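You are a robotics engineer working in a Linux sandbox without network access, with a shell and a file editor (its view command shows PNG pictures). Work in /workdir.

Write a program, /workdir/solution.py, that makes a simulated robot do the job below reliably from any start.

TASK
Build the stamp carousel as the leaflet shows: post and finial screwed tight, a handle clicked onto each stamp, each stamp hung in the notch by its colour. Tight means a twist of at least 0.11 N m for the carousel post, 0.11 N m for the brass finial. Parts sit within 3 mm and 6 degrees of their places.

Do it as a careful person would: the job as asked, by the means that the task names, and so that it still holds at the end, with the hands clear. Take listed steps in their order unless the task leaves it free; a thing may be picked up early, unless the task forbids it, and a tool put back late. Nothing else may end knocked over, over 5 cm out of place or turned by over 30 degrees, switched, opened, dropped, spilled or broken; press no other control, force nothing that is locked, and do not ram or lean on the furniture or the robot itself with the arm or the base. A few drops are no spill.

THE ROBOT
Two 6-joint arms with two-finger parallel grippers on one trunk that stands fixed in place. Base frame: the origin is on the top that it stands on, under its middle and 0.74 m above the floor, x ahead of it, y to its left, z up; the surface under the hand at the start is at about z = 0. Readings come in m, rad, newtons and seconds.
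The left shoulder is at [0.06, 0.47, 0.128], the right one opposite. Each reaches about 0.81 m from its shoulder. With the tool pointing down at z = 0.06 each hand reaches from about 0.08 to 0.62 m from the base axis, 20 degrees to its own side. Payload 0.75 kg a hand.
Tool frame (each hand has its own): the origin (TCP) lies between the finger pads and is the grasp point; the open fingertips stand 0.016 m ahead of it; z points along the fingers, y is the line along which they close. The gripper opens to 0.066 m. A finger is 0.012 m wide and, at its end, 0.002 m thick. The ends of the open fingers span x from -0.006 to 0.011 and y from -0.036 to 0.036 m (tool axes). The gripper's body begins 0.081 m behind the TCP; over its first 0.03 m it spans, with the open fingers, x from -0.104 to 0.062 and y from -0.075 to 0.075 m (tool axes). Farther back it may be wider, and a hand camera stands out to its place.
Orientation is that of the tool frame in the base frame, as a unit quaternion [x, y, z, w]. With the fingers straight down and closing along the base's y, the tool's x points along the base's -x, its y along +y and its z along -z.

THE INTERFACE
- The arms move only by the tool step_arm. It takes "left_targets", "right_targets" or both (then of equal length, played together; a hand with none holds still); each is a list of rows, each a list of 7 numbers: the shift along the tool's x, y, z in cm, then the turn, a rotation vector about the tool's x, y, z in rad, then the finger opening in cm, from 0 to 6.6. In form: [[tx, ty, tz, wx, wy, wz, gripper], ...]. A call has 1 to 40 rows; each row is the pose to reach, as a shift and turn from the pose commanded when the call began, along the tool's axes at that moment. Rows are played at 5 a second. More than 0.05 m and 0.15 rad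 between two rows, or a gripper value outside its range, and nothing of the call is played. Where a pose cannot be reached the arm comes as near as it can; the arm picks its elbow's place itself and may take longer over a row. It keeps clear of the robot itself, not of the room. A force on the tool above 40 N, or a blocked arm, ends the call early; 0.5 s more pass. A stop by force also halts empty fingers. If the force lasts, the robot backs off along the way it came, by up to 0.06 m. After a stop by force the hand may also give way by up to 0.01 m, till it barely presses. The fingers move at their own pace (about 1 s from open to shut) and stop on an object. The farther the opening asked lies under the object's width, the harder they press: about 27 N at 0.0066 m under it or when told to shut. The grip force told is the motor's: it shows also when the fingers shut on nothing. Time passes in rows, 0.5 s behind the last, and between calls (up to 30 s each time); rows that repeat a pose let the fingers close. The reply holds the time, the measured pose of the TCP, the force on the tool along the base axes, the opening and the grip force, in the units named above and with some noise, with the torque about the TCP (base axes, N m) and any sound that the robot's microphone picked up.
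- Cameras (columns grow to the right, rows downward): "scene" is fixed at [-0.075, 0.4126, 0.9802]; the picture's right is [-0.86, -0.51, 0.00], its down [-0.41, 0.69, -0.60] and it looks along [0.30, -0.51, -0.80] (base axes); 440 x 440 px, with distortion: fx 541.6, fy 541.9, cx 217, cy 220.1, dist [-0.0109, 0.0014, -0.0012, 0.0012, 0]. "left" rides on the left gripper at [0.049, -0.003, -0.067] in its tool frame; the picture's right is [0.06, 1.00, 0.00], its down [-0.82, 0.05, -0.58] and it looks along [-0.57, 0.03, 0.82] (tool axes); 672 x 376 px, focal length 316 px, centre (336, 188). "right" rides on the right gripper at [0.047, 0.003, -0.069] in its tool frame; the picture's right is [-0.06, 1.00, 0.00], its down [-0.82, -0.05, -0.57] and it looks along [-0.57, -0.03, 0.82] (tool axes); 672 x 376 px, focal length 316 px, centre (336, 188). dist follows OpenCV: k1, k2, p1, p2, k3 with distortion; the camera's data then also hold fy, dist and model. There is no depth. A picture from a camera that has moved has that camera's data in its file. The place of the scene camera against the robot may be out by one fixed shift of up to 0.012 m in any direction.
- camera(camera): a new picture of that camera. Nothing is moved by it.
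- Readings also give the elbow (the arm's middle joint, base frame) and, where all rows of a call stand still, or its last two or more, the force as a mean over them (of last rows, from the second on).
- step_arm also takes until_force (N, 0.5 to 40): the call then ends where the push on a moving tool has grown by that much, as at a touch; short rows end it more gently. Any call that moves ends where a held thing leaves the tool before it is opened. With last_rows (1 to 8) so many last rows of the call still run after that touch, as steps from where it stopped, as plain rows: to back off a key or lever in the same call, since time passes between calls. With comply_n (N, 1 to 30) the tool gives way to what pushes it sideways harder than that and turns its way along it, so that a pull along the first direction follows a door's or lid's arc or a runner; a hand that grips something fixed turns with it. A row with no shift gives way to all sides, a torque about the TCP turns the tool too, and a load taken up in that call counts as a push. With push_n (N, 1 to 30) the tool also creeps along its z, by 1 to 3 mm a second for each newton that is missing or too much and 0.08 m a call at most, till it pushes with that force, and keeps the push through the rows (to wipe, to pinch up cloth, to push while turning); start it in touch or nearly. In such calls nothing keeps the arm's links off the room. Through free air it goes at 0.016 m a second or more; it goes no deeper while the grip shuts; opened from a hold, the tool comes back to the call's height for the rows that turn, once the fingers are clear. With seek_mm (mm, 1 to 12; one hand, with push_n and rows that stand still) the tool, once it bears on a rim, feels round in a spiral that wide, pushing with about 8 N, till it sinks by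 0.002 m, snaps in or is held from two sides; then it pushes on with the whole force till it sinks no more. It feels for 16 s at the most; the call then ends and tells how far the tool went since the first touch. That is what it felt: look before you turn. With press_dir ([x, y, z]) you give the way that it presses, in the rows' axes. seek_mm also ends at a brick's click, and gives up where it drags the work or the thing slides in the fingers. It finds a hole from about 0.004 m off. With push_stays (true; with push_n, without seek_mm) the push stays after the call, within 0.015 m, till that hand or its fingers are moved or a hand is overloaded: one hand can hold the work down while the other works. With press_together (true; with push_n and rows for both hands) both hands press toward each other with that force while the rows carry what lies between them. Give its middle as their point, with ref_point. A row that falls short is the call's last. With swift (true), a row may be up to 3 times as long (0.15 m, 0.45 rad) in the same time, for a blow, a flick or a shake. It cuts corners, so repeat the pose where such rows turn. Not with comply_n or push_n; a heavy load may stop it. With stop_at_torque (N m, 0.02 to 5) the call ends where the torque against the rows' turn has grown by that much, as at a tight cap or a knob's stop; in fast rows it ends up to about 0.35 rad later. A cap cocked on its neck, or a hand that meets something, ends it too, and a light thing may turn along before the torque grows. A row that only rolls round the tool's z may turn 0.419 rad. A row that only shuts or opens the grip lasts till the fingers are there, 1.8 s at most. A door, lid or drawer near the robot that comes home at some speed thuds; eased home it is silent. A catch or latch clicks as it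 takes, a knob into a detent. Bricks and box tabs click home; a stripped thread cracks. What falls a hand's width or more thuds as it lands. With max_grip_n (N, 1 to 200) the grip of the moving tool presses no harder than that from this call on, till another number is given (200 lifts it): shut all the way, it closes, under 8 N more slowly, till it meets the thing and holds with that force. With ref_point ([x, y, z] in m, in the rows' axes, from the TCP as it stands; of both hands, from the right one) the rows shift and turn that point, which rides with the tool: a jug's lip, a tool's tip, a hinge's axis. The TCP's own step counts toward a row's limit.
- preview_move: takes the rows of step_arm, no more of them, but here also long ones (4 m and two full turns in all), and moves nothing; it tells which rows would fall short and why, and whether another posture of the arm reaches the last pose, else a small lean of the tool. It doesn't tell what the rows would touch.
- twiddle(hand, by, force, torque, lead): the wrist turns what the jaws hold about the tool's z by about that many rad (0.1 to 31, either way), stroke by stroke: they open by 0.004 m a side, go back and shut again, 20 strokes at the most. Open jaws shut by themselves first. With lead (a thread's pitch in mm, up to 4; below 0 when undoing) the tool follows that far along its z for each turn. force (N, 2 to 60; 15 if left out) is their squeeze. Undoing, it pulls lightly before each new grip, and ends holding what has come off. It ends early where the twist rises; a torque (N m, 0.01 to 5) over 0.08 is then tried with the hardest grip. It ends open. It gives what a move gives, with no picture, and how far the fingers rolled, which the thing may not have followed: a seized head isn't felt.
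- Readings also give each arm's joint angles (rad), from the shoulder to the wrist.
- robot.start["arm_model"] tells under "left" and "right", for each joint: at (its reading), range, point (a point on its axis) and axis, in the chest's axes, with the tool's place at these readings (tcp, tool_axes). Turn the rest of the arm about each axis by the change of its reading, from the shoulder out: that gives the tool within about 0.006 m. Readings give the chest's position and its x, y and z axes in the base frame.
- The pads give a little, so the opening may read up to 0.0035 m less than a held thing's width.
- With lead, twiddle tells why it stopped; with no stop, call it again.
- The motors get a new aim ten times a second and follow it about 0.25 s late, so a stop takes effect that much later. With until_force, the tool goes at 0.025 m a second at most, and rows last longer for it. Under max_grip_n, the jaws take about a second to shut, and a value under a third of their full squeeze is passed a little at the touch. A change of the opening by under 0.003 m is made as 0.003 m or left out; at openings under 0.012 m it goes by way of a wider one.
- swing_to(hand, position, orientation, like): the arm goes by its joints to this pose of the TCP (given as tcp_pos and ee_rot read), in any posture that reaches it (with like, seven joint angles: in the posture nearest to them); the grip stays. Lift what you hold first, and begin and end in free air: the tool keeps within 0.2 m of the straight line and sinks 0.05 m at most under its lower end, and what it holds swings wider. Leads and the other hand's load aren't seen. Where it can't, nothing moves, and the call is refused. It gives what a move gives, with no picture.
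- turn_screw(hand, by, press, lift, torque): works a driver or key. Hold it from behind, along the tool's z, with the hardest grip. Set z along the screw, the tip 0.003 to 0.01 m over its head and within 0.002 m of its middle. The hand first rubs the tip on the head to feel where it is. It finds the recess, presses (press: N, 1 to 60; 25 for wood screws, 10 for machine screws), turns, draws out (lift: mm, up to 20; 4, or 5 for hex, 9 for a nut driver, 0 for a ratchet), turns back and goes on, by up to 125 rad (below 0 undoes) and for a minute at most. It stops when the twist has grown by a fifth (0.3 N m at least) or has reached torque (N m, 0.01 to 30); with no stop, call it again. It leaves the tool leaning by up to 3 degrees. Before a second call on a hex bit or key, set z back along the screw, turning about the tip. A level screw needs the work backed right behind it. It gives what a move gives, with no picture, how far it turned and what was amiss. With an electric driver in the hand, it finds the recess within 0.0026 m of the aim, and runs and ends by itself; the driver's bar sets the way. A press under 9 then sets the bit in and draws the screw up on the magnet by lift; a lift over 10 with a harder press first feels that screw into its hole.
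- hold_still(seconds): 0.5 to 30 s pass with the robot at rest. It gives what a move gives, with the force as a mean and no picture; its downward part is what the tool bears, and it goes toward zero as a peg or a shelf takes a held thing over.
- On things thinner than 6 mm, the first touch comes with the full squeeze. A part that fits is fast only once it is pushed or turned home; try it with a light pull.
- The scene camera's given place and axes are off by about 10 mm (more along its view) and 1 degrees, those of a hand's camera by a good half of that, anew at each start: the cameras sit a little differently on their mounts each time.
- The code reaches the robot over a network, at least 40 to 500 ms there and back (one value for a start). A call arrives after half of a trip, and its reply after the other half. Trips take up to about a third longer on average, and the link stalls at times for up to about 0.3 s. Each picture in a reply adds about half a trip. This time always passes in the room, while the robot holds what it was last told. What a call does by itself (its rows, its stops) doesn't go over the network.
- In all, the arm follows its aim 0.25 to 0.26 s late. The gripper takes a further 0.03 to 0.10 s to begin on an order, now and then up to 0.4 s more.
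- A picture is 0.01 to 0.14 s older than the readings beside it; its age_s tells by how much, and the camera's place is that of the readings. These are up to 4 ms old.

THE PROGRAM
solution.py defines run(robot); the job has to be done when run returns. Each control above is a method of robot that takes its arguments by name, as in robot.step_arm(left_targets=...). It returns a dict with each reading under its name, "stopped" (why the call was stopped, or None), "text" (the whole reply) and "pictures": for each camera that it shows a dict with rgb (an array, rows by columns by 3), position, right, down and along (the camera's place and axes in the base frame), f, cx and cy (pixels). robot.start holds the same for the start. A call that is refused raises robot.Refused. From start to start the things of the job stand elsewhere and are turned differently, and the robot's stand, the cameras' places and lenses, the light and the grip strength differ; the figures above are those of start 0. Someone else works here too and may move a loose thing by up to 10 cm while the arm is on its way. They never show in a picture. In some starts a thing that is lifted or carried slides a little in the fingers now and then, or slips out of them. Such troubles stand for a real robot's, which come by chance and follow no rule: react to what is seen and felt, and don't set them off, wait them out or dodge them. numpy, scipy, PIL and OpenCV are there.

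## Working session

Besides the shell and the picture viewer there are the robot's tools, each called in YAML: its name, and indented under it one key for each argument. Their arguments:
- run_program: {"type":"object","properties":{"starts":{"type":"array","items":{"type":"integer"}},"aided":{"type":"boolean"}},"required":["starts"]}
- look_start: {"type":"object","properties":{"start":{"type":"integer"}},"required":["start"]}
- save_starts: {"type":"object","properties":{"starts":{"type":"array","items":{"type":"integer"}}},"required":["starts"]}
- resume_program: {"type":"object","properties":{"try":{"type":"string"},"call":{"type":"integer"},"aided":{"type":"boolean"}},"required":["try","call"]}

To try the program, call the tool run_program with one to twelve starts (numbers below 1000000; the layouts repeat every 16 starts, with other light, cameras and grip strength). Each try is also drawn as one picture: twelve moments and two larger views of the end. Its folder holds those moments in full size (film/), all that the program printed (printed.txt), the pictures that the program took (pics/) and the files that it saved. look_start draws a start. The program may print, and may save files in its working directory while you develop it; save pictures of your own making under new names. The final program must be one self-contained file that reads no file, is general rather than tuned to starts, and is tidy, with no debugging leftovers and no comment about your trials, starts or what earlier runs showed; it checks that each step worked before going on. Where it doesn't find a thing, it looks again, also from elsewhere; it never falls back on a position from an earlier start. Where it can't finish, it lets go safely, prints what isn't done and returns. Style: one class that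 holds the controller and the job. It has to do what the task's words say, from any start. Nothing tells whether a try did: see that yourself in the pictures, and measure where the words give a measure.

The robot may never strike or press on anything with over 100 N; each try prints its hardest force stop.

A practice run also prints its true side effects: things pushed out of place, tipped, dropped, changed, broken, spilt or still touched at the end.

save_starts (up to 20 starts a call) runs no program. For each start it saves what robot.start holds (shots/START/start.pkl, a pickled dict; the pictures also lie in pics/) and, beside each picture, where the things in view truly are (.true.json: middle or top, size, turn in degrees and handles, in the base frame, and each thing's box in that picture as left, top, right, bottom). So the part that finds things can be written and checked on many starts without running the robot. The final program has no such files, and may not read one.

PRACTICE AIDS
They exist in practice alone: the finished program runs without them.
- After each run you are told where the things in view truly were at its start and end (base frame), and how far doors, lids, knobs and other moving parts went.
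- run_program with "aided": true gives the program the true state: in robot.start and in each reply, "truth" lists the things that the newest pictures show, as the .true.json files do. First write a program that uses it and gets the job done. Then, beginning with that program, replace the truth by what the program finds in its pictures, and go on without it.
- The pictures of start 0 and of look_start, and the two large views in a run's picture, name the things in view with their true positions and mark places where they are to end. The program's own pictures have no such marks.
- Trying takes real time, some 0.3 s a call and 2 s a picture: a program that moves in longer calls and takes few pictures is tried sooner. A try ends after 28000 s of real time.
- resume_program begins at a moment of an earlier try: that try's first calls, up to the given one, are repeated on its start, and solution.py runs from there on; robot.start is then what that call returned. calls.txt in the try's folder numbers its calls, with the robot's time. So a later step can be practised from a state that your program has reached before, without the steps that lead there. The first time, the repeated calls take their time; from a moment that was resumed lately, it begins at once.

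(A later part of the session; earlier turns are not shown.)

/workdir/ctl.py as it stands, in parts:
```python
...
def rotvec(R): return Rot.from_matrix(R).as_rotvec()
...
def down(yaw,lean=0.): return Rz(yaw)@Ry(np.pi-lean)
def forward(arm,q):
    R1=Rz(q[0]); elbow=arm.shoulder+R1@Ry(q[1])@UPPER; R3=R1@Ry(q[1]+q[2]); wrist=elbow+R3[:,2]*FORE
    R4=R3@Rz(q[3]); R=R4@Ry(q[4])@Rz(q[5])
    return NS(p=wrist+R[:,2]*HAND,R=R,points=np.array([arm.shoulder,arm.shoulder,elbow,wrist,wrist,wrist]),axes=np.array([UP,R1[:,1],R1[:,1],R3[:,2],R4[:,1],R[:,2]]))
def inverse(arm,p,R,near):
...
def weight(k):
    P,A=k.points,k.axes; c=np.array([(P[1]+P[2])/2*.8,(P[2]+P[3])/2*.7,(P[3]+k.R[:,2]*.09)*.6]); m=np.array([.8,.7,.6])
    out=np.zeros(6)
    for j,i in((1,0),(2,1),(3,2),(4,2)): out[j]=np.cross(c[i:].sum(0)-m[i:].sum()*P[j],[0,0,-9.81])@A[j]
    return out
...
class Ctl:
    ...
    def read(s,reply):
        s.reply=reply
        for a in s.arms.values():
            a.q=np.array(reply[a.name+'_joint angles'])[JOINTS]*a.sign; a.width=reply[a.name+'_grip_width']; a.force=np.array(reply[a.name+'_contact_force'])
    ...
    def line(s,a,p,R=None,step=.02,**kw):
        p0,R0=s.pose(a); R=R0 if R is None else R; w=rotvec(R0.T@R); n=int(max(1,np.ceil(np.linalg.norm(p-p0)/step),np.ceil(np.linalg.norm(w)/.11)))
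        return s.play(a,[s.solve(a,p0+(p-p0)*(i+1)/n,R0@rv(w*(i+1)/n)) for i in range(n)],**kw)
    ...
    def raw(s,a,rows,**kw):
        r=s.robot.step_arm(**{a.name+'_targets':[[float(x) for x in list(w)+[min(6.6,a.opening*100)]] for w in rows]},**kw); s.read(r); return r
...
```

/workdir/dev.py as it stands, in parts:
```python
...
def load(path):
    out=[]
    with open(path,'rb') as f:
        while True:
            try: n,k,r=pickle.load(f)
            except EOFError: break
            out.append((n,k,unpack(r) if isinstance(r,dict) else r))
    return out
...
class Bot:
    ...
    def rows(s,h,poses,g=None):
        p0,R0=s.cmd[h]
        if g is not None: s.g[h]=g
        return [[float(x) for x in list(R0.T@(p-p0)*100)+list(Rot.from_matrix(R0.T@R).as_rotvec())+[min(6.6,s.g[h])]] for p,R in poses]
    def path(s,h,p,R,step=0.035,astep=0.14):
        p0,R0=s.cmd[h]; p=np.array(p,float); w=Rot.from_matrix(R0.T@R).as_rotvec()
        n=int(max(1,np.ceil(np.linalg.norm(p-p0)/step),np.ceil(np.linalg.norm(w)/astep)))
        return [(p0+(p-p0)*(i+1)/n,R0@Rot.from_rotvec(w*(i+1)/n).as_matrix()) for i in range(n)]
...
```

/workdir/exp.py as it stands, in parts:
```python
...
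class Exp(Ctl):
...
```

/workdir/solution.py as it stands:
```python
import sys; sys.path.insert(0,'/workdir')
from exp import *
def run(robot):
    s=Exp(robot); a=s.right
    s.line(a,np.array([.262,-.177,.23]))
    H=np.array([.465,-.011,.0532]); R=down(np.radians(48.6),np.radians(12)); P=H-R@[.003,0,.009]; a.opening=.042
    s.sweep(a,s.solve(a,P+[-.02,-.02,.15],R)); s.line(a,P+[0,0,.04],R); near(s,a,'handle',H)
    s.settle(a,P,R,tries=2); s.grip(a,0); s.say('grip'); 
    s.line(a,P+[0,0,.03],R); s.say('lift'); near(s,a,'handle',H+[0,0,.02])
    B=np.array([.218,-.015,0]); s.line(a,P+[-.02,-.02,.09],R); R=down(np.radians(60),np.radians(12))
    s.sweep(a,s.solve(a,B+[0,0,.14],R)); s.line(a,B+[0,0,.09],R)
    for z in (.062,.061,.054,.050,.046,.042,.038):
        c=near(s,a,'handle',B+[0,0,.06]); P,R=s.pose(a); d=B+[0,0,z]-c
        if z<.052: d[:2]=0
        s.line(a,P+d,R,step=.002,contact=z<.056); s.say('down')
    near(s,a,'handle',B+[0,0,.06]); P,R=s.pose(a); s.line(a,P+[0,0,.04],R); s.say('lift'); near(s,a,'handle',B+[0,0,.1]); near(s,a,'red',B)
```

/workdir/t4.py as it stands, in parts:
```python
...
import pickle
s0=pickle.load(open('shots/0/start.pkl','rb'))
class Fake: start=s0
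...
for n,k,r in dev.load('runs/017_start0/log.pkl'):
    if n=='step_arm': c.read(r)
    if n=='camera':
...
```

resume_program:
  try: "runs/015_start0"
  call: 155
  aided: true

```text
start 0: the program crashed; ended at 335 s after 1 calls; force stops 0; side effects: none; picture: runs/019_start0/film.png
truly, at the start (base frame, m): carousel foot middle [0.264, -0.175, 0.019], turned 45.0 degrees; carousel wheel middle [0.423, -0.415, 0.012], turned 5.0 degrees; red stamp block middle [0.218, -0.015, 0.015], turned 58.0 degrees; yellow stamp block middle [0.277, 0.067, 0.015], turned -104.0 degrees; green stamp block middle [0.165, -0.31, 0.015], turned 108.0 degrees; blue stamp block middle [0.198, 0.078, 0.015], turned -26.0 degrees; purple stamp block middle [0.199, 0.152, 0.015], turned -133.0 degrees; pink stamp block middle [0.455, 0.105, 0.015], turned -94.0 degrees; carousel post middle [0.259, -0.339, 0.053], turned 105.0 degrees; brass finial middle [0.289, -0.423, 0.014], turned -102.0 degrees; stamp handle middle [0.418, 0.02, 0.022], turned 13.0 degrees; stamp handle middle [0.356, 0.0, 0.012], turned 159.0 degrees; stamp handle middle [0.415, -0.115, 0.012], turned -99.0 degrees; stamp handle middle [0.544, 0.075, 0.011], turned 159.0 degrees; stamp handle middle [0.465, -0.011, 0.038], turned 90.0 degrees; stamp handle middle [0.48, -0.158, 0.011], turned -60.0 degrees
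truly, at the end (base frame, m): carousel foot middle [0.262, -0.177, 0.019], turned 6.0 degrees; carousel wheel middle [0.262, -0.177, 0.108], turned 22.0 degrees; red stamp block middle [0.218, -0.015, 0.015], turned 58.0 degrees; yellow stamp block middle [0.277, 0.067, 0.015], turned -104.0 degrees; green stamp block middle [0.165, -0.31, 0.015], turned 108.0 degrees; blue stamp block middle [0.198, 0.078, 0.015], turned -26.0 degrees; purple stamp block middle [0.199, 0.152, 0.015], turned -133.0 degrees; pink stamp block middle [0.455, 0.105, 0.015], turned -94.0 degrees; brass finial middle [0.262, -0.177, 0.134], turned 76.0 degrees; stamp handle middle [0.418, 0.02, 0.022], turned 13.0 degrees; stamp handle middle [0.356, 0.0, 0.012], turned 159.0 degrees; stamp handle middle [0.415, -0.115, 0.012], turned -99.0 degrees; stamp handle middle [0.544, 0.075, 0.011], turned 159.0 degrees; stamp handle middle [0.465, -0.011, 0.038], turned 90.0 degrees; stamp handle middle [0.48, -0.158, 0.011], turned -60.0 degrees; iron chase middle [0.332, 0.405, 0.009], turned -90.0 degrees
Traceback (most recent call last):
  File "solution.py", line 7, in run
    s.sweep(a,s.solve(a,P+[-.02,-.02,.15],R)); s.line(a,P+[0,0,.04],R); near(s,a,'handle',H)
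    ~~~~~~~^^^^^^^^^^^^^^^^^^^^^^^^^^^^^^^^^^
  File "/workdir/ctl.py", line 60, in sweep
    T=np.linspace(0,1,13); K=[forward(a,a.q+(q1-a.q)*t) for t in T]
                                             ~~^~~~
TypeError: unsupported operand type(s) for -: 'NoneType' and 'float'
```

```bash
cd /workdir; sed -i 's/np.radians(12)/np.radians(18)/g; s/s.solve(a,P+\[-.02,-.02,.15\],R)/s.solve(a,P+[-.025,-.025,.15],R)/' solution.py
```

```text
(no output)
```

resume_program:
  try: "runs/015_start0"
  call: 155
  aided: true

```text
start 0: the program ran to its end; ended at 364 s after 30 calls; force stops 0; side effects: stamp handle is still touched; picture: runs/020_start0/film.png
truly, at the start (base frame, m): carousel foot middle [0.264, -0.175, 0.019], turned 45.0 degrees; carousel wheel middle [0.423, -0.415, 0.012], turned 5.0 degrees; red stamp block middle [0.218, -0.015, 0.015], turned 58.0 degrees; yellow stamp block middle [0.277, 0.067, 0.015], turned -104.0 degrees; green stamp block middle [0.165, -0.31, 0.015], turned 108.0 degrees; blue stamp block middle [0.198, 0.078, 0.015], turned -26.0 degrees; purple stamp block middle [0.199, 0.152, 0.015], turned -133.0 degrees; pink stamp block middle [0.455, 0.105, 0.015], turned -94.0 degrees; carousel post middle [0.259, -0.339, 0.053], turned 105.0 degrees; brass finial middle [0.289, -0.423, 0.014], turned -102.0 degrees; stamp handle middle [0.418, 0.02, 0.022], turned 13.0 degrees; stamp handle middle [0.356, 0.0, 0.012], turned 159.0 degrees; stamp handle middle [0.415, -0.115, 0.012], turned -99.0 degrees; stamp handle middle [0.544, 0.075, 0.011], turned 159.0 degrees; stamp handle middle [0.465, -0.011, 0.038], turned 90.0 degrees; stamp handle middle [0.48, -0.158, 0.011], turned -60.0 degrees
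truly, at the end (base frame, m): carousel foot middle [0.262, -0.177, 0.019], turned 6.0 degrees; carousel wheel middle [0.262, -0.177, 0.108], turned 22.0 degrees; red stamp block middle [0.218, -0.013, 0.015], turned 58.0 degrees; yellow stamp block middle [0.277, 0.067, 0.015], turned -104.0 degrees; green stamp block middle [0.165, -0.31, 0.015], turned 108.0 degrees; blue stamp block middle [0.198, 0.078, 0.015], turned -26.0 degrees; purple stamp block middle [0.199, 0.152, 0.015], turned -133.0 degrees; pink stamp block middle [0.455, 0.105, 0.015], turned -94.0 degrees; stamp handle middle [0.417, 0.019, 0.022], turned 14.0 degrees; stamp handle middle [0.356, 0.0, 0.012], turned 159.0 degrees; stamp handle middle [0.415, -0.115, 0.012], turned -99.0 degrees; stamp handle middle [0.544, 0.075, 0.011], turned 159.0 degrees; stamp handle middle [0.219, -0.01, 0.081], turned 104.0 degrees; stamp handle middle [0.48, -0.158, 0.011], turned -60.0 degrees; peg board middle [0.434, -0.012, 0.009], turned -90.0 degrees; letter u block middle [0.265, 0.205, 0.012], turned -88.0 degrees
  T stamp handle [0.465, -0.011, 0.038] 90.0 0
   settle 0 [  1.5   0.4 -10.7] [-0.93  0.35  0.17]
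   settle 1 [  0.2  -0.5 -13.9] [-1.02  0.67 -0.06]
grip n 7 t 342.6 p [463.9 -11.7  46.6] z [ 0.191  0.219 -0.957] F [ 6.6  8.1 -0.2] w 0.0197 26.7 | 
lift n 8 t 344.2 p [463.9 -11.6  92.3] z [ 0.196  0.225 -0.954] F [ 1.2  0.  -2.5] w 0.0197 27.1 | 
  T stamp handle [0.465, -0.011, 0.083] 91.0 1
  T stamp handle [0.218, -0.014, 0.085] 102.0 3
down n 14 t 352.8 p [217.8 -18.9  67. ] z [ 0.157  0.275 -0.948] F [0.5 0.1 1. ] w 0.0197 27.0 | 
  T stamp handle [0.218, -0.016, 0.059] 102.0 2
down n 16 t 354.2 p [218.  -19.   68.1] z [ 0.156  0.27  -0.95 ] F [-1.8 -4.1 -0.5] w 0.0197 27.1 | 
  T stamp handle [0.218, -0.017, 0.059] 102.0 2
down n 18 t 355.8 p [217.7 -17.1  59.9] z [ 0.155  0.264 -0.952] F [-1.2 -3.5  1. ] w 0.0197 27.3 | 
  T stamp handle [0.218, -0.015, 0.051] 102.0 1
down n 20 t 357.1 p [218.  -17.1  56.8] z [ 0.155  0.261 -0.953] F [ 0.7 -1.7  4. ] w 0.0197 26.9 | 
  T stamp handle [0.218, -0.014, 0.048] 102.0 1
down n 22 t 358.6 p [218.4 -15.8  57.2] z [ 0.157  0.267 -0.951] F [0.4 0.4 7.8] w 0.0197 27.2 | 
  T stamp handle [0.218, -0.014, 0.048] 102.0 0
down n 24 t 360.2 p [219.2 -13.7  56.6] z [ 0.16   0.276 -0.948] F [-1.  -1.1 10.4] w 0.0197 27.2 | 
  T stamp handle [0.218, -0.012, 0.048] 103.0 2
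down n 26 t 362.4 p [220.  -10.   54.2] z [ 0.166  0.291 -0.942] F [-0.7 -1.4 12.8] w 0.0197 27.3 | 
  T stamp handle [0.219, -0.009, 0.048] 104.0 6
lift n 28 t 364.1 p [219.5 -10.8  88.2] z [ 0.16   0.278 -0.947] F [ 0.9  0.3 -3.1] w 0.0197 26.8 | 
  T stamp handle [0.219, -0.01, 0.081] 104.0 5
  T red stamp block [0.218, -0.013, 0.015] 58.0 0
```

```bash
cd /workdir; cat > t5.py <<'E'
from exp import *
import pickle
s0=pickle.load(open('shots/0/start.pkl','rb'))
class Fake: start=s0
c=Ctl(Fake); d=np.degrees
np.set_printoptions(precision=2,suppress=True,linewidth=220,sign=' ',floatmode='fixed')
for n,k,r in dev.load('runs/020_start0/log.pkl'):
    if n=='step_arm': c.read(r); st=r
    if n=='note' and k=='play':
        h,q0,l0,qt,aim,q=r[0]; a=c.arms[h]; K=forward(a,q); tau=np.cross(K.axes,K.p-K.points)@a.force+K.axes@st[h+'_torque']
        print('q',q[:5],'err',d(q-qt)[:5],'lag',d(aim-q)[:5],'tau',tau[:5],st['text'].split('chest axes')[-1][55:200].replace('\n','/'))
E
python3 t5.py
```

```text
q [ 0.97  0.00  1.54 -0.01  1.62] err [-0.03 -0.54 -0.62 -0.01  0.48] lag [ 0.23  1.11  0.24  0.00 -0.28] tau [ 0.07 -0.05  1.21  0.10  0.76] 
q [ 0.85  0.65  0.67 -0.00  1.52] err [-0.23  1.37 -3.18  0.33  1.67] lag [ 0.03 -0.80  2.80 -0.29 -1.87] tau [-0.30  0.96  2.08 -0.14  1.87] 
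q [ 0.85  0.79  0.83 -0.00  1.24] err [ 0.02  0.95 -0.19  0.25 -0.06] lag [ 0.03 -0.38  0.57 -0.37 -0.14] tau [-0.44 -0.99 -0.27 -0.08  0.28] 
q [ 0.85  0.82  0.91 -0.01  1.13] err [ 0.02  1.61 -1.13 -0.32  0.44] lag [ 0.03 -1.04  1.51  0.20 -0.64] tau [-0.14 -0.92 -0.93  0.03 -0.41] 
q [ 0.85  0.82  0.92 -0.01  1.13] err [ 0.02  1.61 -0.55 -0.21  0.15] lag [ 0.03 -2.18  0.93  0.33 -0.35] tau [ 0.05  0.19 -1.56 -0.07 -1.58] 
q [ 0.85  0.78  0.85 -0.01  1.23] err [ 0.02  0.27 -0.55  0.08  0.92] lag [ 0.03 -0.84  0.17 -0.17 -0.72] tau [-0.55  1.36  0.59 -0.09 -0.14] 
q [ 0.85  0.62  0.93 -0.01  1.29] err [ 0.11 -0.28  0.09 -0.38  0.01] lag [ 0.09 -0.29  0.29  0.26  0.19] tau [-0.34 -0.37 -2.27 -0.08 -2.10] 
q [ 1.28  0.25  1.57 -0.11  1.03] err [ 0.79 -0.30  0.31 -1.56 -0.34] lag [-0.59 -0.27  0.07  1.44  0.14] tau [ 0.07  0.80 -1.21  0.05 -1.07] 
q [ 1.26  0.29  1.68 -0.10  0.87] err [-0.01 -0.99  0.88 -0.29 -0.81] lag [-0.19  1.56 -0.50  0.41  0.61] tau [ 0.08 -1.11 -1.03 -0.03 -0.22] 
q [ 1.26  0.33  1.72 -0.10  0.80] err [-0.07  0.29  0.30  0.23 -0.18] lag [-0.07  0.28  0.08 -0.35 -0.02] tau [-0.21 -0.33 -0.24 -0.06  0.06] 
q [ 1.26  0.33  1.72 -0.10  0.81] err [-0.04  0.07  0.01 -0.02  0.26] lag [-0.07  0.22 -0.39 -0.12 -0.06] tau [ 0.15  0.38  1.48  0.13  0.74] 
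q [ 1.26  0.35  1.71 -0.10  0.80] err [ 0.03  0.40 -0.02 -0.02 -0.05] lag [ 0.14  0.17 -0.33 -0.07 -0.15] tau [-0.07 -0.10  1.03  0.07  0.78] 
q [ 1.26  0.35  1.71 -0.10  0.80] err [ 0.00  0.31 -0.07 -0.10 -0.01] lag [ 0.14  0.26  0.45  0.04 -0.19] tau [-0.59 -1.83 -0.82 -0.20  0.06] 
q [ 1.26  0.35  1.71 -0.11  0.79] err [ 0.00 -0.18 -0.15 -0.02 -0.08] lag [ 0.14  0.75  0.53  0.10 -0.12] tau [-0.17 -3.65 -2.54 -0.08 -0.39] 
q [ 1.26  0.36  1.71 -0.11  0.78] err [ 0.00 -0.38 -0.44 -0.01  0.23] lag [ 0.14  0.95  0.82 -0.08 -0.43] tau [ 0.25 -4.81 -2.78 -0.01 -0.23] 1.0]]
q [ 1.26  0.36  1.72 -0.11  0.75] err [ 0.06 -0.52 -0.60 -0.04  0.13] lag [ 0.08  1.09  0.98 -0.08 -0.33] tau [ 0.04 -6.01 -3.53 -0.08 -0.39] 1.0]]
q [ 1.26  0.32  1.66 -0.10  0.87] err [ 0.00  0.70 -0.03  0.08  0.20] lag [ 0.08 -1.27 -0.35  0.04  0.00] tau [-0.33  1.33  0.72 -0.12 -0.07] 
```

```bash
cd /workdir; cat > solution.py <<'E'
import sys; sys.path.insert(0,'/workdir')
from exp import *
def run(robot):
    s=Exp(robot); a=s.right; d=np.degrees
    np.set_printoptions(precision=2,suppress=True,linewidth=220,sign=' ',floatmode='fixed')
    def rep(tag,p,R):
        q=inverse(a,p,R,a.q); K=forward(a,a.q); tau=np.cross(K.axes,K.p-K.points)@a.force+K.axes@s.reply['right_torque']
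        print(tag,s.reply['clock'],'e',(K.p-p)*1e3,'lag',d(q-a.q),'tau',tau[1:3])
    for p,R in (([.465,-.02,.13],down(.85,.31)),([.30,-.3,.19],down(.6,0))):
        p=np.array(p); r=s.robot.swing_to(hand='right',position=list(p),orientation=[float(x) for x in Rot.from_matrix(R).as_quat()]); s.read(r); rep('swing',p,R); print(a.q)
        for dz in(-.02,-.003,.003,.003,.003,.003,.003,.003,.003,-.003,-.003,-.003,-.003,-.003):
            s.raw(a,[list(R.T@[0,0,dz*100])+[0,0,0]]*2); p=p+[0,0,dz]; rep('%3d'%(dz*1e3),p,R)
        s.read(s.robot.hold_still(seconds=3)); rep('hold',p,R)
E
```

```text
(no output)
```

run_program:
  starts: [0]
  aided: true

```text
start 0: the program ran to its end; ended at 40 s after 32 calls; force stops 0; side effects: none; picture: runs/021_start0/film.png
truly, at the start (base frame, m): carousel foot middle [0.264, -0.175, 0.019], turned 45.0 degrees; carousel wheel middle [0.423, -0.415, 0.012], turned 5.0 degrees; red stamp block middle [0.218, -0.015, 0.015], turned 58.0 degrees; yellow stamp block middle [0.277, 0.067, 0.015], turned -104.0 degrees; green stamp block middle [0.165, -0.31, 0.015], turned 108.0 degrees; blue stamp block middle [0.198, 0.078, 0.015], turned -26.0 degrees; purple stamp block middle [0.199, 0.152, 0.015], turned -133.0 degrees; pink stamp block middle [0.455, 0.105, 0.015], turned -94.0 degrees; carousel post middle [0.259, -0.339, 0.053], turned 105.0 degrees; brass finial middle [0.289, -0.423, 0.014], turned -102.0 degrees; stamp handle middle [0.418, 0.02, 0.022], turned 13.0 degrees; stamp handle middle [0.356, 0.0, 0.012], turned 159.0 degrees; stamp handle middle [0.415, -0.115, 0.012], turned -99.0 degrees; stamp handle middle [0.544, 0.075, 0.011], turned 159.0 degrees; stamp handle middle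 [0.465, -0.011, 0.038], turned 90.0 degrees; stamp handle middle [0.48, -0.158, 0.011], turned -60.0 degrees
truly, at the end (base frame, m): carousel foot middle [0.264, -0.175, 0.019], turned 45.0 degrees; carousel wheel middle [0.423, -0.415, 0.012], turned 5.0 degrees; red stamp block middle [0.218, -0.015, 0.015], turned 58.0 degrees; yellow stamp block middle [0.277, 0.067, 0.015], turned -104.0 degrees; green stamp block middle [0.165, -0.31, 0.015], turned 108.0 degrees; blue stamp block middle [0.198, 0.078, 0.015], turned -26.0 degrees; purple stamp block middle [0.199, 0.152, 0.015], turned -133.0 degrees; pink stamp block middle [0.455, 0.105, 0.015], turned -94.0 degrees; carousel post middle [0.259, -0.339, 0.053], turned 105.0 degrees; brass finial middle [0.289, -0.423, 0.014], turned -102.0 degrees; stamp handle middle [0.418, 0.02, 0.022], turned 13.0 degrees; stamp handle middle [0.356, 0.0, 0.012], turned 159.0 degrees; stamp handle middle [0.415, -0.115, 0.012], turned -99.0 degrees; stamp handle middle [0.544, 0.075, 0.011], turned 159.0 degrees; stamp handle middle [0.465, -0.011, 0.038], turned 90.0 degrees; stamp handle middle [0.48, -0.158, 0.011], turned -60.0 degrees
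  -2.32 -14.64] lag [-0.07 -0.80 -1.01  0.13  0.13 -0.29] tau [ 0.63  1.61]
  3 8.1 e [ -2.68  -2.51 -15.06] lag [-0.07 -0.82 -1.04  0.13  0.06 -0.28] tau [ 0.80  1.50]
  3 9.1 e [ -2.34  -2.12 -14.35] lag [-0.07 -0.82 -0.92  0.13  0.06 -0.28] tau [ 0.65  1.25]
  3 10.2 e [ -2.43  -2.23 -15.60] lag [-0.07 -0.82 -1.16  0.13  0.23 -0.28] tau [ 1.64  2.02]
  3 11.2 e [ -1.74  -1.45 -13.23] lag [-0.07 -0.80 -0.78  0.13  0.13 -0.28] tau [ 0.36  1.11]
 -3 12.4 e [ -1.61  -1.31 -10.17] lag [-0.07 -0.82 -0.18  0.13 -0.40 -0.28] tau [-0.43 -0.02]
 -3 13.4 e [-0.72 -0.32 -7.97] lag [-0.07 -0.82  0.17  0.13 -0.34 -0.22] tau [-0.88 -0.76]
 -3 14.5 e [-0.88 -0.50 -8.03] lag [-0.07 -0.82  0.16  0.13 -0.40 -0.23] tau [-1.16 -1.00]
 -3 15.5 e [-0.53 -0.11 -6.95] lag [-0.07 -0.80  0.31  0.13 -0.39 -0.23] tau [-1.14 -0.96]
 -3 16.5 e [-1.28 -0.96 -9.04] lag [-0.07 -0.78 -0.07  0.13 -0.31 -0.23] tau [-1.41 -1.48]
hold 20.1 e [ -1.33  -1.00 -10.55] lag [-0.07 -0.90 -0.13  0.13 -0.25 -0.23] tau [-0.45 -0.49]
swing 22.1 e [ 1.29  1.46 -5.68] lag [-0.09 -1.21  0.11 -0.00  0.05  0.26] tau [-0.29 -1.52]
[ 0.62 -0.18  1.92  0.00  1.42  0.01]
-20 23.2 e [-0.18  0.42 -0.12] lag [-0.09 -0.53  0.50 -0.00 -0.75  0.26] tau [-0.49 -0.83]
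 -3 24.2 e [-0.28  0.35 -0.35] lag [-0.09 -0.40  0.33 -0.00 -0.53  0.14] tau [-0.27 -0.76]
  3 25.3 e [-0.60  0.11 -3.34] lag [-0.09 -0.53 -0.13 -0.00 -0.06  0.03] tau [ 0.03 -0.43]
  3 26.3 e [-1.74 -0.70 -6.32] lag [-0.09 -0.65 -0.59 -0.00  0.13  0.03] tau [ 0.41  0.71]
  3 27.3 e [-2.40 -1.16 -7.54] lag [-0.09 -0.76 -0.72 -0.00  0.02  0.03] tau [ 0.68  1.06]
  3 28.4 e [-1.71 -0.67 -7.61] lag [-0.09 -0.87 -0.62 -0.00  0.09  0.03] tau [ 0.58  1.01]
  3 29.4 e [-1.58 -0.58 -7.96] lag [-0.09 -0.97 -0.59 -0.00  0.04  0.03] tau [ 0.40  0.84]
  3 30.4 e [-1.52 -0.54 -8.60] lag [-0.09 -1.07 -0.61 -0.00  0.05  0.03] tau [ 0.68  0.70]
  3 31.5 e [-1.27 -0.36 -8.94] lag [-0.09 -1.16 -0.59 -0.00  0.06  0.03] tau [ 0.38  0.54]
 -3 32.5 e [-1.11 -0.24 -5.95] lag [-0.09 -1.07 -0.10 -0.00 -0.46  0.03] tau [ 0.33 -0.63]
 -3 33.5 e [ 0.27  0.73 -3.58] lag [-0.09 -0.97  0.27 -0.00 -0.41  0.03] tau [-0.04 -0.88]
 -3 34.6 e [ 0.03  0.56 -4.12] lag [-0.09 -0.87  0.07 -0.00 -0.19  0.03] tau [-0.21 -0.82]
 -3 35.6 e [ 0.11  0.62 -2.59] lag [-0.09 -0.76  0.25 -0.00 -0.38  0.03] tau [-0.42 -0.64]
 -3 36.6 e [-0.08  0.49 -1.65] lag [-0.09 -0.65  0.32 -0.00 -0.50  0.03] tau [-0.53 -1.01]
hold 40.2 e [-0.18  0.41 -2.24] lag [-0.09 -0.65  0.21 -0.00 -0.39  0.03] tau [-0.30 -0.35]
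```

```bash
cd /workdir; head -9 runs/021_start0/printed.txt
```

```text
swing 1.9 e [ -3.00  -2.57 -10.62] lag [-0.07 -0.50 -0.79  0.07 -0.39 -0.27] tau [ 1.15  2.14]
[ 0.84  0.74  0.83  0.00  1.29 -0.01]
-20 2.9 e [-1.04 -0.69 -6.21] lag [-0.07 -0.64  0.16  0.13 -0.46 -0.29] tau [-1.46 -1.00]
 -3 4.0 e [-0.98 -0.62 -5.25] lag [-0.07 -0.60  0.26  0.13 -0.54 -0.29] tau [-0.95 -0.69]
  3 5.0 e [-1.26 -0.93 -8.97] lag [-0.07 -0.64 -0.36  0.13 -0.00 -0.29] tau [-0.99 -0.51]
  3 6.0 e [ -1.90  -1.65 -12.25] lag [-0.07 -0.67 -0.88  0.13  0.26 -0.29] tau [ 1.34  1.81]
  3 7.1 e [ -2.51  -2.32 -14.64] lag [-0.07 -0.80 -1.01  0.13  0.13 -0.29] tau [ 0.63  1.61]
  3 8.1 e [ -2.68  -2.51 -15.06] lag [-0.07 -0.82 -1.04  0.13  0.06 -0.28] tau [ 0.80  1.50]
  3 9.1 e [ -2.34  -2.12 -14.35] lag [-0.07 -0.82 -0.92  0.13  0.06 -0.28] tau [ 0.65  1.25]
```

```bash
cd /workdir; cat > solution.py <<'E'
import sys,pickle; sys.path.insert(0,'/workdir')
from exp import *
def run(robot):
    s=Exp(robot); g=np.random.default_rng(1); D=[]
    A=[s.left,s.right]
    for a in A:
        p=a.shoulder*[1,1,0]+[.33,0,.22]; R=down(0); s.read(s.robot.swing_to(hand=a.name,position=list(p),orientation=[float(x) for x in Rot.from_matrix(R).as_quat()])); a.aim=inverse(a,p,R,a.q)
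    def go(Q,n):
        kw={}
        for a,q in zip(A,Q):
            k0=forward(a,a.aim); rows=[]
            for i in range(n):
                k=forward(a,a.aim+(q-a.aim)*(i+1)/n); rows.append([float(x) for x in(*(k0.R.T@(k.p-k0.p)*100),*rotvec(k0.R.T@k.R),6.)])
            kw[a.name+'_targets']=rows+rows[-1:]
        old=[(a.aim,a.q) for a in A]; r=s.robot.step_arm(**kw); s.read(r)
        if r['stopped'] or 'reach' in r['text']: print(r['text'][-300:])
        for a,q,o in zip(A,Q,old): a.aim=q; D.append((a.name,n,o[0],o[1],q,a.q,a.force,r[a.name+'_torque']))
    for i in range(12):
        Q=[]
        for a in A:
            while True:
                yaw=-np.sign(a.shoulder[1])*g.uniform(.15,.45); r=g.uniform(.2,.62); R=down(yaw+g.uniform(-.6,.6),g.uniform(0,.8))
                q=inverse(a,a.shoulder*[1,1,0]+[r*np.cos(yaw)*.0+min(r*np.cos(yaw),.42),r*np.sin(yaw)*(1 if r<.46 else 1.3),g.uniform(.17,.2)],R,a.aim)
                if q is not None and q[4]>.4 and q[2]>.6: break
            Q.append(q)
        go(Q,int(max(np.abs(q-a.aim).max() for a,q in zip(A,Q))/.05)+2)
        for k in range(7):
            if k in(0,4): sg=[g.choice([-1,1],6) for a in A]
            go([a.aim+u*np.radians([.5,.9,.8,.6,.6,.6]) for a,u in zip(A,sg)],1) if k<4 else go([a.aim-0*u+u*np.radians([.5,.9,.8,.6,.6,.6]) for a,u in zip(A,sg)],1)
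    pickle.dump(D,open('D.pkl','wb'))
E
```

```text
(no output)
```

run_program:
  starts: [0,16]

```text
start 0: the program ran to its end; ended at 150 s after 98 calls; force stops 0; side effects: none; picture: runs/022_start0/film.png
truly, at the start (base frame, m): carousel foot middle [0.264, -0.175, 0.019], turned 45.0 degrees; carousel wheel middle [0.423, -0.415, 0.012], turned 5.0 degrees; red stamp block middle [0.218, -0.015, 0.015], turned 58.0 degrees; yellow stamp block middle [0.277, 0.067, 0.015], turned -104.0 degrees; green stamp block middle [0.165, -0.31, 0.015], turned 108.0 degrees; blue stamp block middle [0.198, 0.078, 0.015], turned -26.0 degrees; purple stamp block middle [0.199, 0.152, 0.015], turned -133.0 degrees; pink stamp block middle [0.455, 0.105, 0.015], turned -94.0 degrees; carousel post middle [0.259, -0.339, 0.053], turned 105.0 degrees; brass finial middle [0.289, -0.423, 0.014], turned -102.0 degrees; stamp handle middle [0.418, 0.02, 0.022], turned 13.0 degrees; stamp handle middle [0.356, 0.0, 0.012], turned 159.0 degrees; stamp handle middle [0.415, -0.115, 0.012], turned -99.0 degrees; stamp handle middle [0.544, 0.075, 0.011], turned 159.0 degrees; stamp handle middle [0.465, -0.011, 0.038], turned 90.0 degrees; stamp handle middle [0.48, -0.158, 0.011], turned -60.0 degrees
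truly, at the end (base frame, m): carousel foot middle [0.264, -0.175, 0.019], turned 45.0 degrees; carousel wheel middle [0.423, -0.415, 0.012], turned 5.0 degrees; red stamp block middle [0.218, -0.015, 0.015], turned 58.0 degrees; yellow stamp block middle [0.277, 0.067, 0.015], turned -104.0 degrees; green stamp block middle [0.165, -0.31, 0.015], turned 108.0 degrees; blue stamp block middle [0.198, 0.078, 0.015], turned -26.0 degrees; purple stamp block middle [0.199, 0.152, 0.015], turned -133.0 degrees; pink stamp block middle [0.455, 0.105, 0.015], turned -94.0 degrees; carousel post middle [0.259, -0.339, 0.053], turned 105.0 degrees; brass finial middle [0.289, -0.423, 0.014], turned -102.0 degrees; stamp handle middle [0.418, 0.02, 0.022], turned 13.0 degrees; stamp handle middle [0.356, 0.0, 0.012], turned 159.0 degrees; stamp handle middle [0.415, -0.115, 0.012], turned -99.0 degrees; stamp handle middle [0.544, 0.075, 0.011], turned 159.0 degrees; stamp handle middle [0.465, -0.011, 0.038], turned 90.0 degrees; stamp handle middle [0.48, -0.158, 0.011], turned -60.0 degrees

start 16: the program ran to its end; ended at 185 s after 98 calls; force stops 0; side effects: none; picture: runs/022_start16/film.png
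truly, at the start (base frame, m): carousel foot middle [0.264, -0.175, 0.019], turned 45.0 degrees; carousel wheel middle [0.423, -0.415, 0.012], turned 5.0 degrees; red stamp block middle [0.218, -0.015, 0.015], turned 58.0 degrees; yellow stamp block middle [0.277, 0.067, 0.015], turned -104.0 degrees; green stamp block middle [0.165, -0.31, 0.015], turned 108.0 degrees; blue stamp block middle [0.198, 0.078, 0.015], turned -26.0 degrees; purple stamp block middle [0.199, 0.152, 0.015], turned -133.0 degrees; pink stamp block middle [0.455, 0.105, 0.015], turned -94.0 degrees; carousel post middle [0.259, -0.339, 0.053], turned 105.0 degrees; brass finial middle [0.289, -0.423, 0.014], turned -102.0 degrees; stamp handle middle [0.418, 0.02, 0.022], turned 13.0 degrees; stamp handle middle [0.356, 0.0, 0.012], turned 159.0 degrees; stamp handle middle [0.415, -0.115, 0.012], turned -99.0 degrees; stamp handle middle [0.544, 0.075, 0.011], turned 159.0 degrees; stamp handle middle [0.465, -0.011, 0.038], turned 90.0 degrees; stamp handle middle [0.48, -0.158, 0.011], turned -60.0 degrees
truly, at the end (base frame, m): carousel foot middle [0.264, -0.175, 0.019], turned 45.0 degrees; carousel wheel middle [0.423, -0.415, 0.012], turned 5.0 degrees; red stamp block middle [0.218, -0.015, 0.015], turned 58.0 degrees; yellow stamp block middle [0.277, 0.067, 0.015], turned -104.0 degrees; green stamp block middle [0.165, -0.31, 0.015], turned 108.0 degrees; blue stamp block middle [0.198, 0.078, 0.015], turned -26.0 degrees; purple stamp block middle [0.199, 0.152, 0.015], turned -133.0 degrees; pink stamp block middle [0.455, 0.105, 0.015], turned -94.0 degrees; carousel post middle [0.259, -0.339, 0.053], turned 105.0 degrees; brass finial middle [0.289, -0.423, 0.014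], turned -102.0 degrees; stamp handle middle [0.418, 0.02, 0.022], turned 13.0 degrees; stamp handle middle [0.356, 0.0, 0.012], turned 159.0 degrees; stamp handle middle [0.415, -0.115, 0.012], turned -99.0 degrees; stamp handle middle [0.544, 0.075, 0.011], turned 159.0 degrees; stamp handle middle [0.465, -0.011, 0.038], turned 90.0 degrees; stamp handle middle [0.48, -0.158, 0.011], turned -60.0 degrees
```

```bash
cd /workdir; cat > t6.py <<'E'
from exp import *
import pickle
s0=pickle.load(open('shots/0/start.pkl','rb'))
class Fake: start=s0
c=Ctl(Fake); d=np.degrees
img=np.full((4*230,6*260,3),255,np.uint8); row=0
for run in('022_start0','022_start16'):
  D=pickle.load(open(f'runs/{run}/D.pkl','rb'))
  for h in('left','right'):
    a=c.arms[h]; E=[x for x in D if x[0]==h]
    G=np.array([weight(forward(a,x[5])) for x in E]); lag=d(np.array([x[4]-x[5] for x in E])); mv=d(np.array([x[5]-x[3] for x in E])); dc=d(np.array([x[4]-x[2] for x in E])); big=np.array([x[1]>1 for x in E])
    print(run,h)
    for j in range(6):
        m=(abs(mv[:,j])>.25)&(mv[:,j]*dc[:,j]>0); sg=np.sign(mv[:,j]); A=np.c_[np.ones(len(E)),G[:,j],sg,sg*abs(G[:,j])]
        x=np.linalg.lstsq(np.r_[A[m&~big],np.eye(4)*.05],np.r_[lag[m&~big,j],np.zeros(4)],rcond=None)[0]; r=lag[:,j]-A@x
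        print('  ',j,x,'sd',r[m&~big].std().round(2),'big',(r*sg)[m&big].mean().round(2),r[m&big].std().round(2),'G',G[:,j].min().round(1),G[:,j].max().round(1))
        for i in range(len(E)):
            xx=G[i,j]/[1,7,4,.6,.6,1][j] if j in(1,2,3,4) else i/len(E); xx=abs(xx)
            cv2.circle(img,(j*260+int(10+240*min(xx,1)),row*230+int(90-lag[i,j]*55)),4 if big[i] else 2,(128,128,128) if not m[i] else (0,0,255) if sg[i]>0 else(255,0,0),1 if big[i] else -1)
        cv2.line(img,(j*260,row*230+90),(j*260+250,row*230+90),(0,0,0)); cv2.line(img,(j*260,row*230+145),(j*260+250,row*230+145),(200,200,200))
    row+=1
cv2.imwrite('v/m.png',img)
E
python3 t6.py
```

```text
022_start0 left
   0 [0.005 0.    0.1   0.   ] sd 0.13 big -0.02 0.1 G 0.0 0.0
   1 [-0.124 -0.192  0.19   0.112] sd 0.11 big -0.0 0.12 G 0.2 5.1
   2 [-0.902  0.171 -0.587  0.344] sd 0.18 big -0.04 0.17 G 2.6 3.1
   3 [ 0.012 -1.076  0.082 -0.125] sd 0.17 big 0.05 0.2 G -0.2 0.2
   4 [ 0.069 -1.112  0.174 -0.155] sd 0.17 big 0.09 0.19 G 0.0 0.4
   5 [-0.061  0.     0.081  0.   ] sd 0.2 big 0.08 0.24 G 0.0 0.0
022_start0 right
   0 [-0.039  0.     0.161  0.   ] sd 0.14 big 0.04 0.08 G 0.0 0.0
   1 [-0.276 -0.165  0.184  0.114] sd 0.14 big -0.05 0.12 G 1.5 6.1
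   2 [ 0.014 -0.144  1.05  -0.241] sd 0.22 big -0.05 0.24 G 2.7 3.1
   3 [ 0.053 -1.352  0.096  0.975] sd 0.19 big 0.05 0.17 G -0.2 0.1
   4 [-0.022 -0.486  0.094  0.584] sd 0.18 big 0.08 0.23 G -0.1 0.3
   5 [-0.006  0.     0.045  0.   ] sd 0.21 big 0.23 0.32 G 0.0 0.0
022_start16 left
   0 [0.006 0.    0.089 0.   ] sd 0.12 big 0.04 0.19 G 0.0 0.0
   1 [-0.085 -0.207  0.183  0.121] sd 0.13 big -0.02 0.1 G 0.2 5.1
   2 [ 0.697 -0.389  0.592 -0.07 ] sd 0.18 big -0.03 0.16 G 2.6 3.1
   3 [-0.045 -1.225  0.099 -0.101] sd 0.17 big 0.03 0.22 G -0.2 0.2
   4 [-0.097 -0.196  0.156  0.01 ] sd 0.19 big 0.05 0.2 G 0.0 0.4
   5 [-0.018  0.     0.088  0.   ] sd 0.21 big 0.26 0.38 G 0.0 0.0
022_start16 right
   0 [-0.013  0.     0.134  0.   ] sd 0.12 big 0.1 0.12 G 0.0 0.0
   1 [-0.215 -0.169  0.097  0.129] sd 0.12 big -0.08 0.12 G 1.4 6.1
   2 [ 0.865 -0.456  0.322  0.01 ] sd 0.17 big 0.06 0.14 G 2.7 3.0
   3 [ 0.036 -1.359  0.142 -0.376] sd 0.15 big -0.02 0.15 G -0.2 0.1
   4 [-0.009 -0.401  0.121  0.35 ] sd 0.16 big 0.08 0.23 G -0.1 0.3
   5 [-0.012  0.     0.016  0.   ] sd 0.18 big 0.16 0.23 G 0.0 0.0
```

View /workdir/v/m.png

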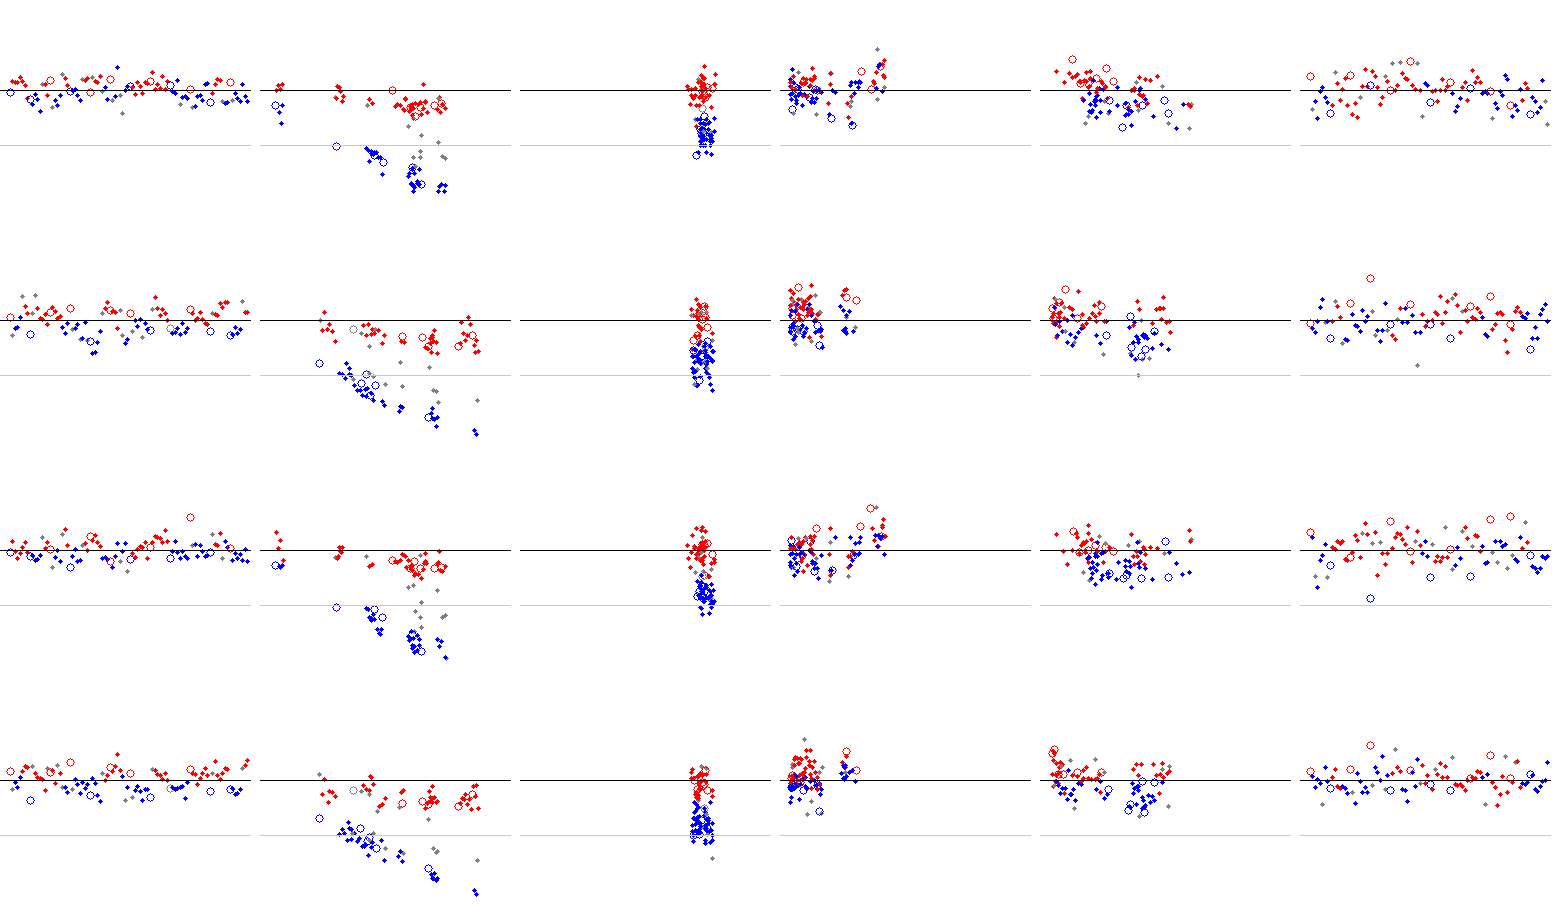

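```bash
cd /workdir; cat > t7.py <<'E'
from exp import *
import pickle
d=np.degrees
s0=pickle.load(open('shots/0/start.pkl','rb'))
class Fake: start=s0
c=Ctl(Fake)
np.set_printoptions(precision=2,suppress=True,linewidth=220,sign=' ',floatmode='fixed')
R={}
E=[]
for run in('022_start0','022_start16'):
  D=pickle.load(open(f'runs/{run}/D.pkl','rb')); E+=D
G=np.array([weight(forward(c.arms[x[0]],x[5])) for x in E]); lag=d(np.array([x[4]-x[5] for x in E])); mv=d(np.array([x[5]-x[3] for x in E])); dc=d(np.array([x[4]-x[2] for x in E])); big=np.array([x[1]>1 for x in E])
N=len(E)//2
for j in range(6):
    m=(abs(mv[:,j])>.2)&(mv[:,j]*dc[:,j]>0); sg=np.sign(mv[:,j]); A=np.c_[G[:,j],sg,sg*abs(G[:,j])*(j==1)]
    x=np.linalg.lstsq(A[m],lag[m,j],rcond=None)[0]; r=np.where(m,lag[:,j]-A@x,np.nan)
    cc=lambda u,v:np.nanmean(u*v)/np.nanvar(r)
    print(j,x.round(3).tolist(),'sd',np.nanstd(r).round(3),'across',cc(r[:N],r[N:]).round(2),'auto',np.array([cc(r[:-2*k],r[2*k:]) for k in(1,2,3,4,6,8,12)]),'arms',cc(r[0::2],r[1::2]).round(2))
for x in E[1:40:2]: print(d(x[4]),d(x[4]-x[5]))
E
python3 t7.py
```

```text
0 [0.0, 0.125, 0.0] sd 0.133 across 0.06 auto [ 0.31  0.11  0.14  0.06 -0.04 -0.03  0.07] arms -0.1
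1 [-0.226, 0.143, 0.126] sd 0.141 across 0.24 auto [ 0.38  0.29  0.11  0.07 -0.02 -0.07  0.02] arms 0.08
2 [-0.145, 0.376, 0.0] sd 0.192 across 0.06 auto [ 0.25  0.23  0.05  0.03 -0.02 -0.02 -0.01] arms -0.12
3 [-1.276, 0.115, 0.0] sd 0.177 across -0.07 auto [ 0.16 -0.04 -0.01 -0.00 -0.03  0.03 -0.03] arms -0.09
4 [-0.615, 0.171, 0.0] sd 0.187 across 0.03 auto [ 0.24  0.12 -0.05  0.04 -0.01  0.02 -0.05] arms -0.2
5 [0.0, 0.085, 0.0] sd 0.222 across 0.14 auto [ 0.20  0.00  0.06 -0.04  0.03 -0.06 -0.05] arms -0.04
[28.23  5.70 97.61 -9.78 53.07 22.86] [ 0.04 -0.31 -0.48 -0.10  0.07 -0.06]
[ 27.73   6.60  96.81 -10.38  52.47  22.26] [-0.28 -0.50 -0.77 -0.18 -0.13 -0.15]
[ 27.23   7.50  96.01 -10.98  51.87  21.66] [-0.15 -0.52 -0.48 -0.21 -0.61 -0.23]
[ 26.73   8.40  95.21 -11.58  51.27  21.06] [-0.14 -0.42 -0.59 -0.18 -0.64 -0.03]
[ 26.23   9.30  94.41 -12.18  50.67  20.46] [ 0.05 -0.32 -0.88 -0.49 -0.04  0.23]
[ 26.73   8.40  93.61 -11.58  50.07  19.86] [ 0.43 -1.28 -0.82 -0.29 -0.35  0.38]
[ 27.23   7.50  92.81 -10.98  49.47  19.26] [ 0.25 -1.61 -0.99  0.13 -0.32 -0.05]
[ 27.73   6.60  92.01 -10.38  48.87  18.66] [ 0.12 -1.71 -0.70  0.10 -0.52 -0.02]
[  1.23 -28.18 130.58  18.63  61.55 -51.05] [-0.26 -0.80  0.00  0.41  0.24 -0.34]
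[  1.73 -27.28 129.78  18.03  62.15 -50.45] [ 0.13 -0.01 -0.80  0.04  0.32 -0.03]
[  2.23 -26.38 128.98  17.43  62.75 -49.85] [ 0.45 -0.20 -0.80 -0.16  0.06  0.34]
[  2.73 -25.48 128.18  16.83  63.35 -49.25] [ 0.21  0.13 -1.02 -0.18  0.26  0.25]
[  3.23 -24.58 127.38  16.23  63.95 -48.65] [ 0.02 -0.17 -0.73  0.25  0.12  0.05]
[  3.73 -23.68 126.58  16.83  64.55 -49.25] [ 0.01 -0.08 -0.73  0.45  0.03 -0.44]
[  4.23 -22.78 125.78  17.43  65.15 -49.85] [ 0.10 -0.21 -0.62  0.53 -0.06 -0.35]
[  4.73 -21.88 124.98  18.03  65.75 -50.45] [-0.08 -0.40 -0.44  0.56 -0.14 -0.38]
[ 29.35  19.35  70.61   2.00  81.49 -13.22] [ 0.13 -0.48 -0.67 -0.18  0.02  0.31]
[ 29.85  20.25  71.41   2.60  80.89 -13.82] [ 0.23 -0.44  0.13  0.02 -0.41  0.11]
[ 30.35  21.15  72.21   3.20  80.29 -14.42] [ 0.16 -0.05 -0.39  0.22  0.08 -0.09]
[ 30.85  22.05  73.01   3.80  79.69 -15.02] [ 0.03 -0.24 -0.28  0.19 -0.01 -0.12]
```

```bash
cd /workdir; cat > t8.py <<'E'
import json,numpy as np,glob,cv2
img=np.full((4*400,4*330,3),255,np.uint8)
COL=dict(red=(0,0,255),yellow=(0,220,220),green=(0,160,0),blue=(255,0,0),purple=(160,0,160),pink=(200,150,255))
for k in range(16):
    T={}
    for f in glob.glob(f'shots/{k}/pics/*.true.json'):
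        for t in json.load(open(f))['things']: T[(t['name'],tuple(t['centre']))]=t
    T=list(T.values()); px=lambda p:(int(k%4*330+10+p[0]*450),int(k//4*400+140-p[1]*450))
    F=[np.array(t['centre'][:2]) for t in T if 'foot' in t['name']]
    for t in T:
        n=t['name']; c=COL.get(n.split()[0],(0,0,0)) if 'stamp block' in n else (30,60,120) if 'handle' in n else (0,170,220) if 'post' in n or 'finial' in n else (120,120,120)
        if 'board' in n: cv2.polylines(img,[cv2.boxPoints((px(t['centre']),(.16*450,.115*450),-t['yaw'])).astype(int)],True,c)
        else: cv2.circle(img,px(t['centre']),int(t['size'][0]*225) if 'handle' not in n else 9,c,-1 if 'stamp block' in n or 'foot' in n or t['tilt']<10 and 'handle' in n else 1)
    cv2.circle(img,px([.06,-.47]),int(.59*450),(220,220,220)); cv2.circle(img,px([0,0]),20,(0,0,0)); cv2.circle(img,px([.06,-.47]),40,(0,0,0)); cv2.putText(img,str(k),px([0,.25]),0,.6,(0,0,0))
    if F: print(k,F[0],'reach',np.hypot(*(F[0]-[.06,-.47])).round(3),sorted((int(1e3*np.hypot(*(F[0]-t['centre'][:2]))),t['name'][:9]) for t in T if 'stamp' in t['name'] or 'board' in t['name'])[:3],len([t for t in T if 'stamp' in t['name']]))
cv2.imwrite('v/m.png',img)
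E
python3 t8.py
```

```text
0 [ 0.264 -0.175] reach 0.359 [(162, 'stamp han'), (166, 'red stamp'), (167, 'green sta')] 12
1 [ 0.341 -0.211] reach 0.382 [(132, 'pink stam'), (132, 'stamp han'), (158, 'red stamp')] 12
2 [ 0.424 -0.227] reach 0.438 [(138, 'stamp han'), (193, 'stamp han'), (196, 'yellow st')] 12
3 [ 0.357 -0.179] reach 0.416 [(124, 'pink stam'), (154, 'stamp han'), (185, 'blue stam')] 10
4 [ 0.24  -0.161] reach 0.358 [(139, 'purple st'), (152, 'stamp han'), (202, 'green sta')] 12
5 [ 0.372 -0.138] reach 0.456 [(111, 'stamp han'), (115, 'purple st'), (161, 'pink stam')] 12
6 [ 0.344 -0.138] reach 0.437 [(119, 'stamp han'), (133, 'stamp han'), (150, 'yellow st')] 12
7 [ 0.335 -0.145] reach 0.426 [(115, 'green sta'), (122, 'blue stam'), (151, 'pink stam')] 12
8 [ 0.31  -0.251] reach 0.332 [(102, 'red stamp'), (135, 'purple st'), (160, 'stamp han')] 12
9 [ 0.3   -0.111] reach 0.432 [(118, 'stamp han'), (132, 'purple st'), (150, 'stamp han')] 12
10 [ 0.395 -0.182] reach 0.442 [(143, 'stamp han'), (165, 'yellow st'), (172, 'stamp han')] 11
11 [ 0.216 -0.148] reach 0.358 [(133, 'red stamp'), (157, 'yellow st'), (161, 'stamp han')] 11
12 [ 0.336 -0.135] reach 0.434 [(157, 'stamp han'), (172, 'red stamp'), (177, 'yellow st')] 12
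13 [ 0.427 -0.189] reach 0.462 [(159, 'stamp han'), (166, 'yellow st'), (170, 'stamp han')] 12
14 [ 0.378 -0.143] reach 0.456 [(140, 'stamp han'), (170, 'stamp han'), (176, 'pink stam')] 12
15 [ 0.105 -0.16 ] reach 0.313 [(138, 'green sta'), (169, 'pink stam'), (170, 'purple st')] 12
```

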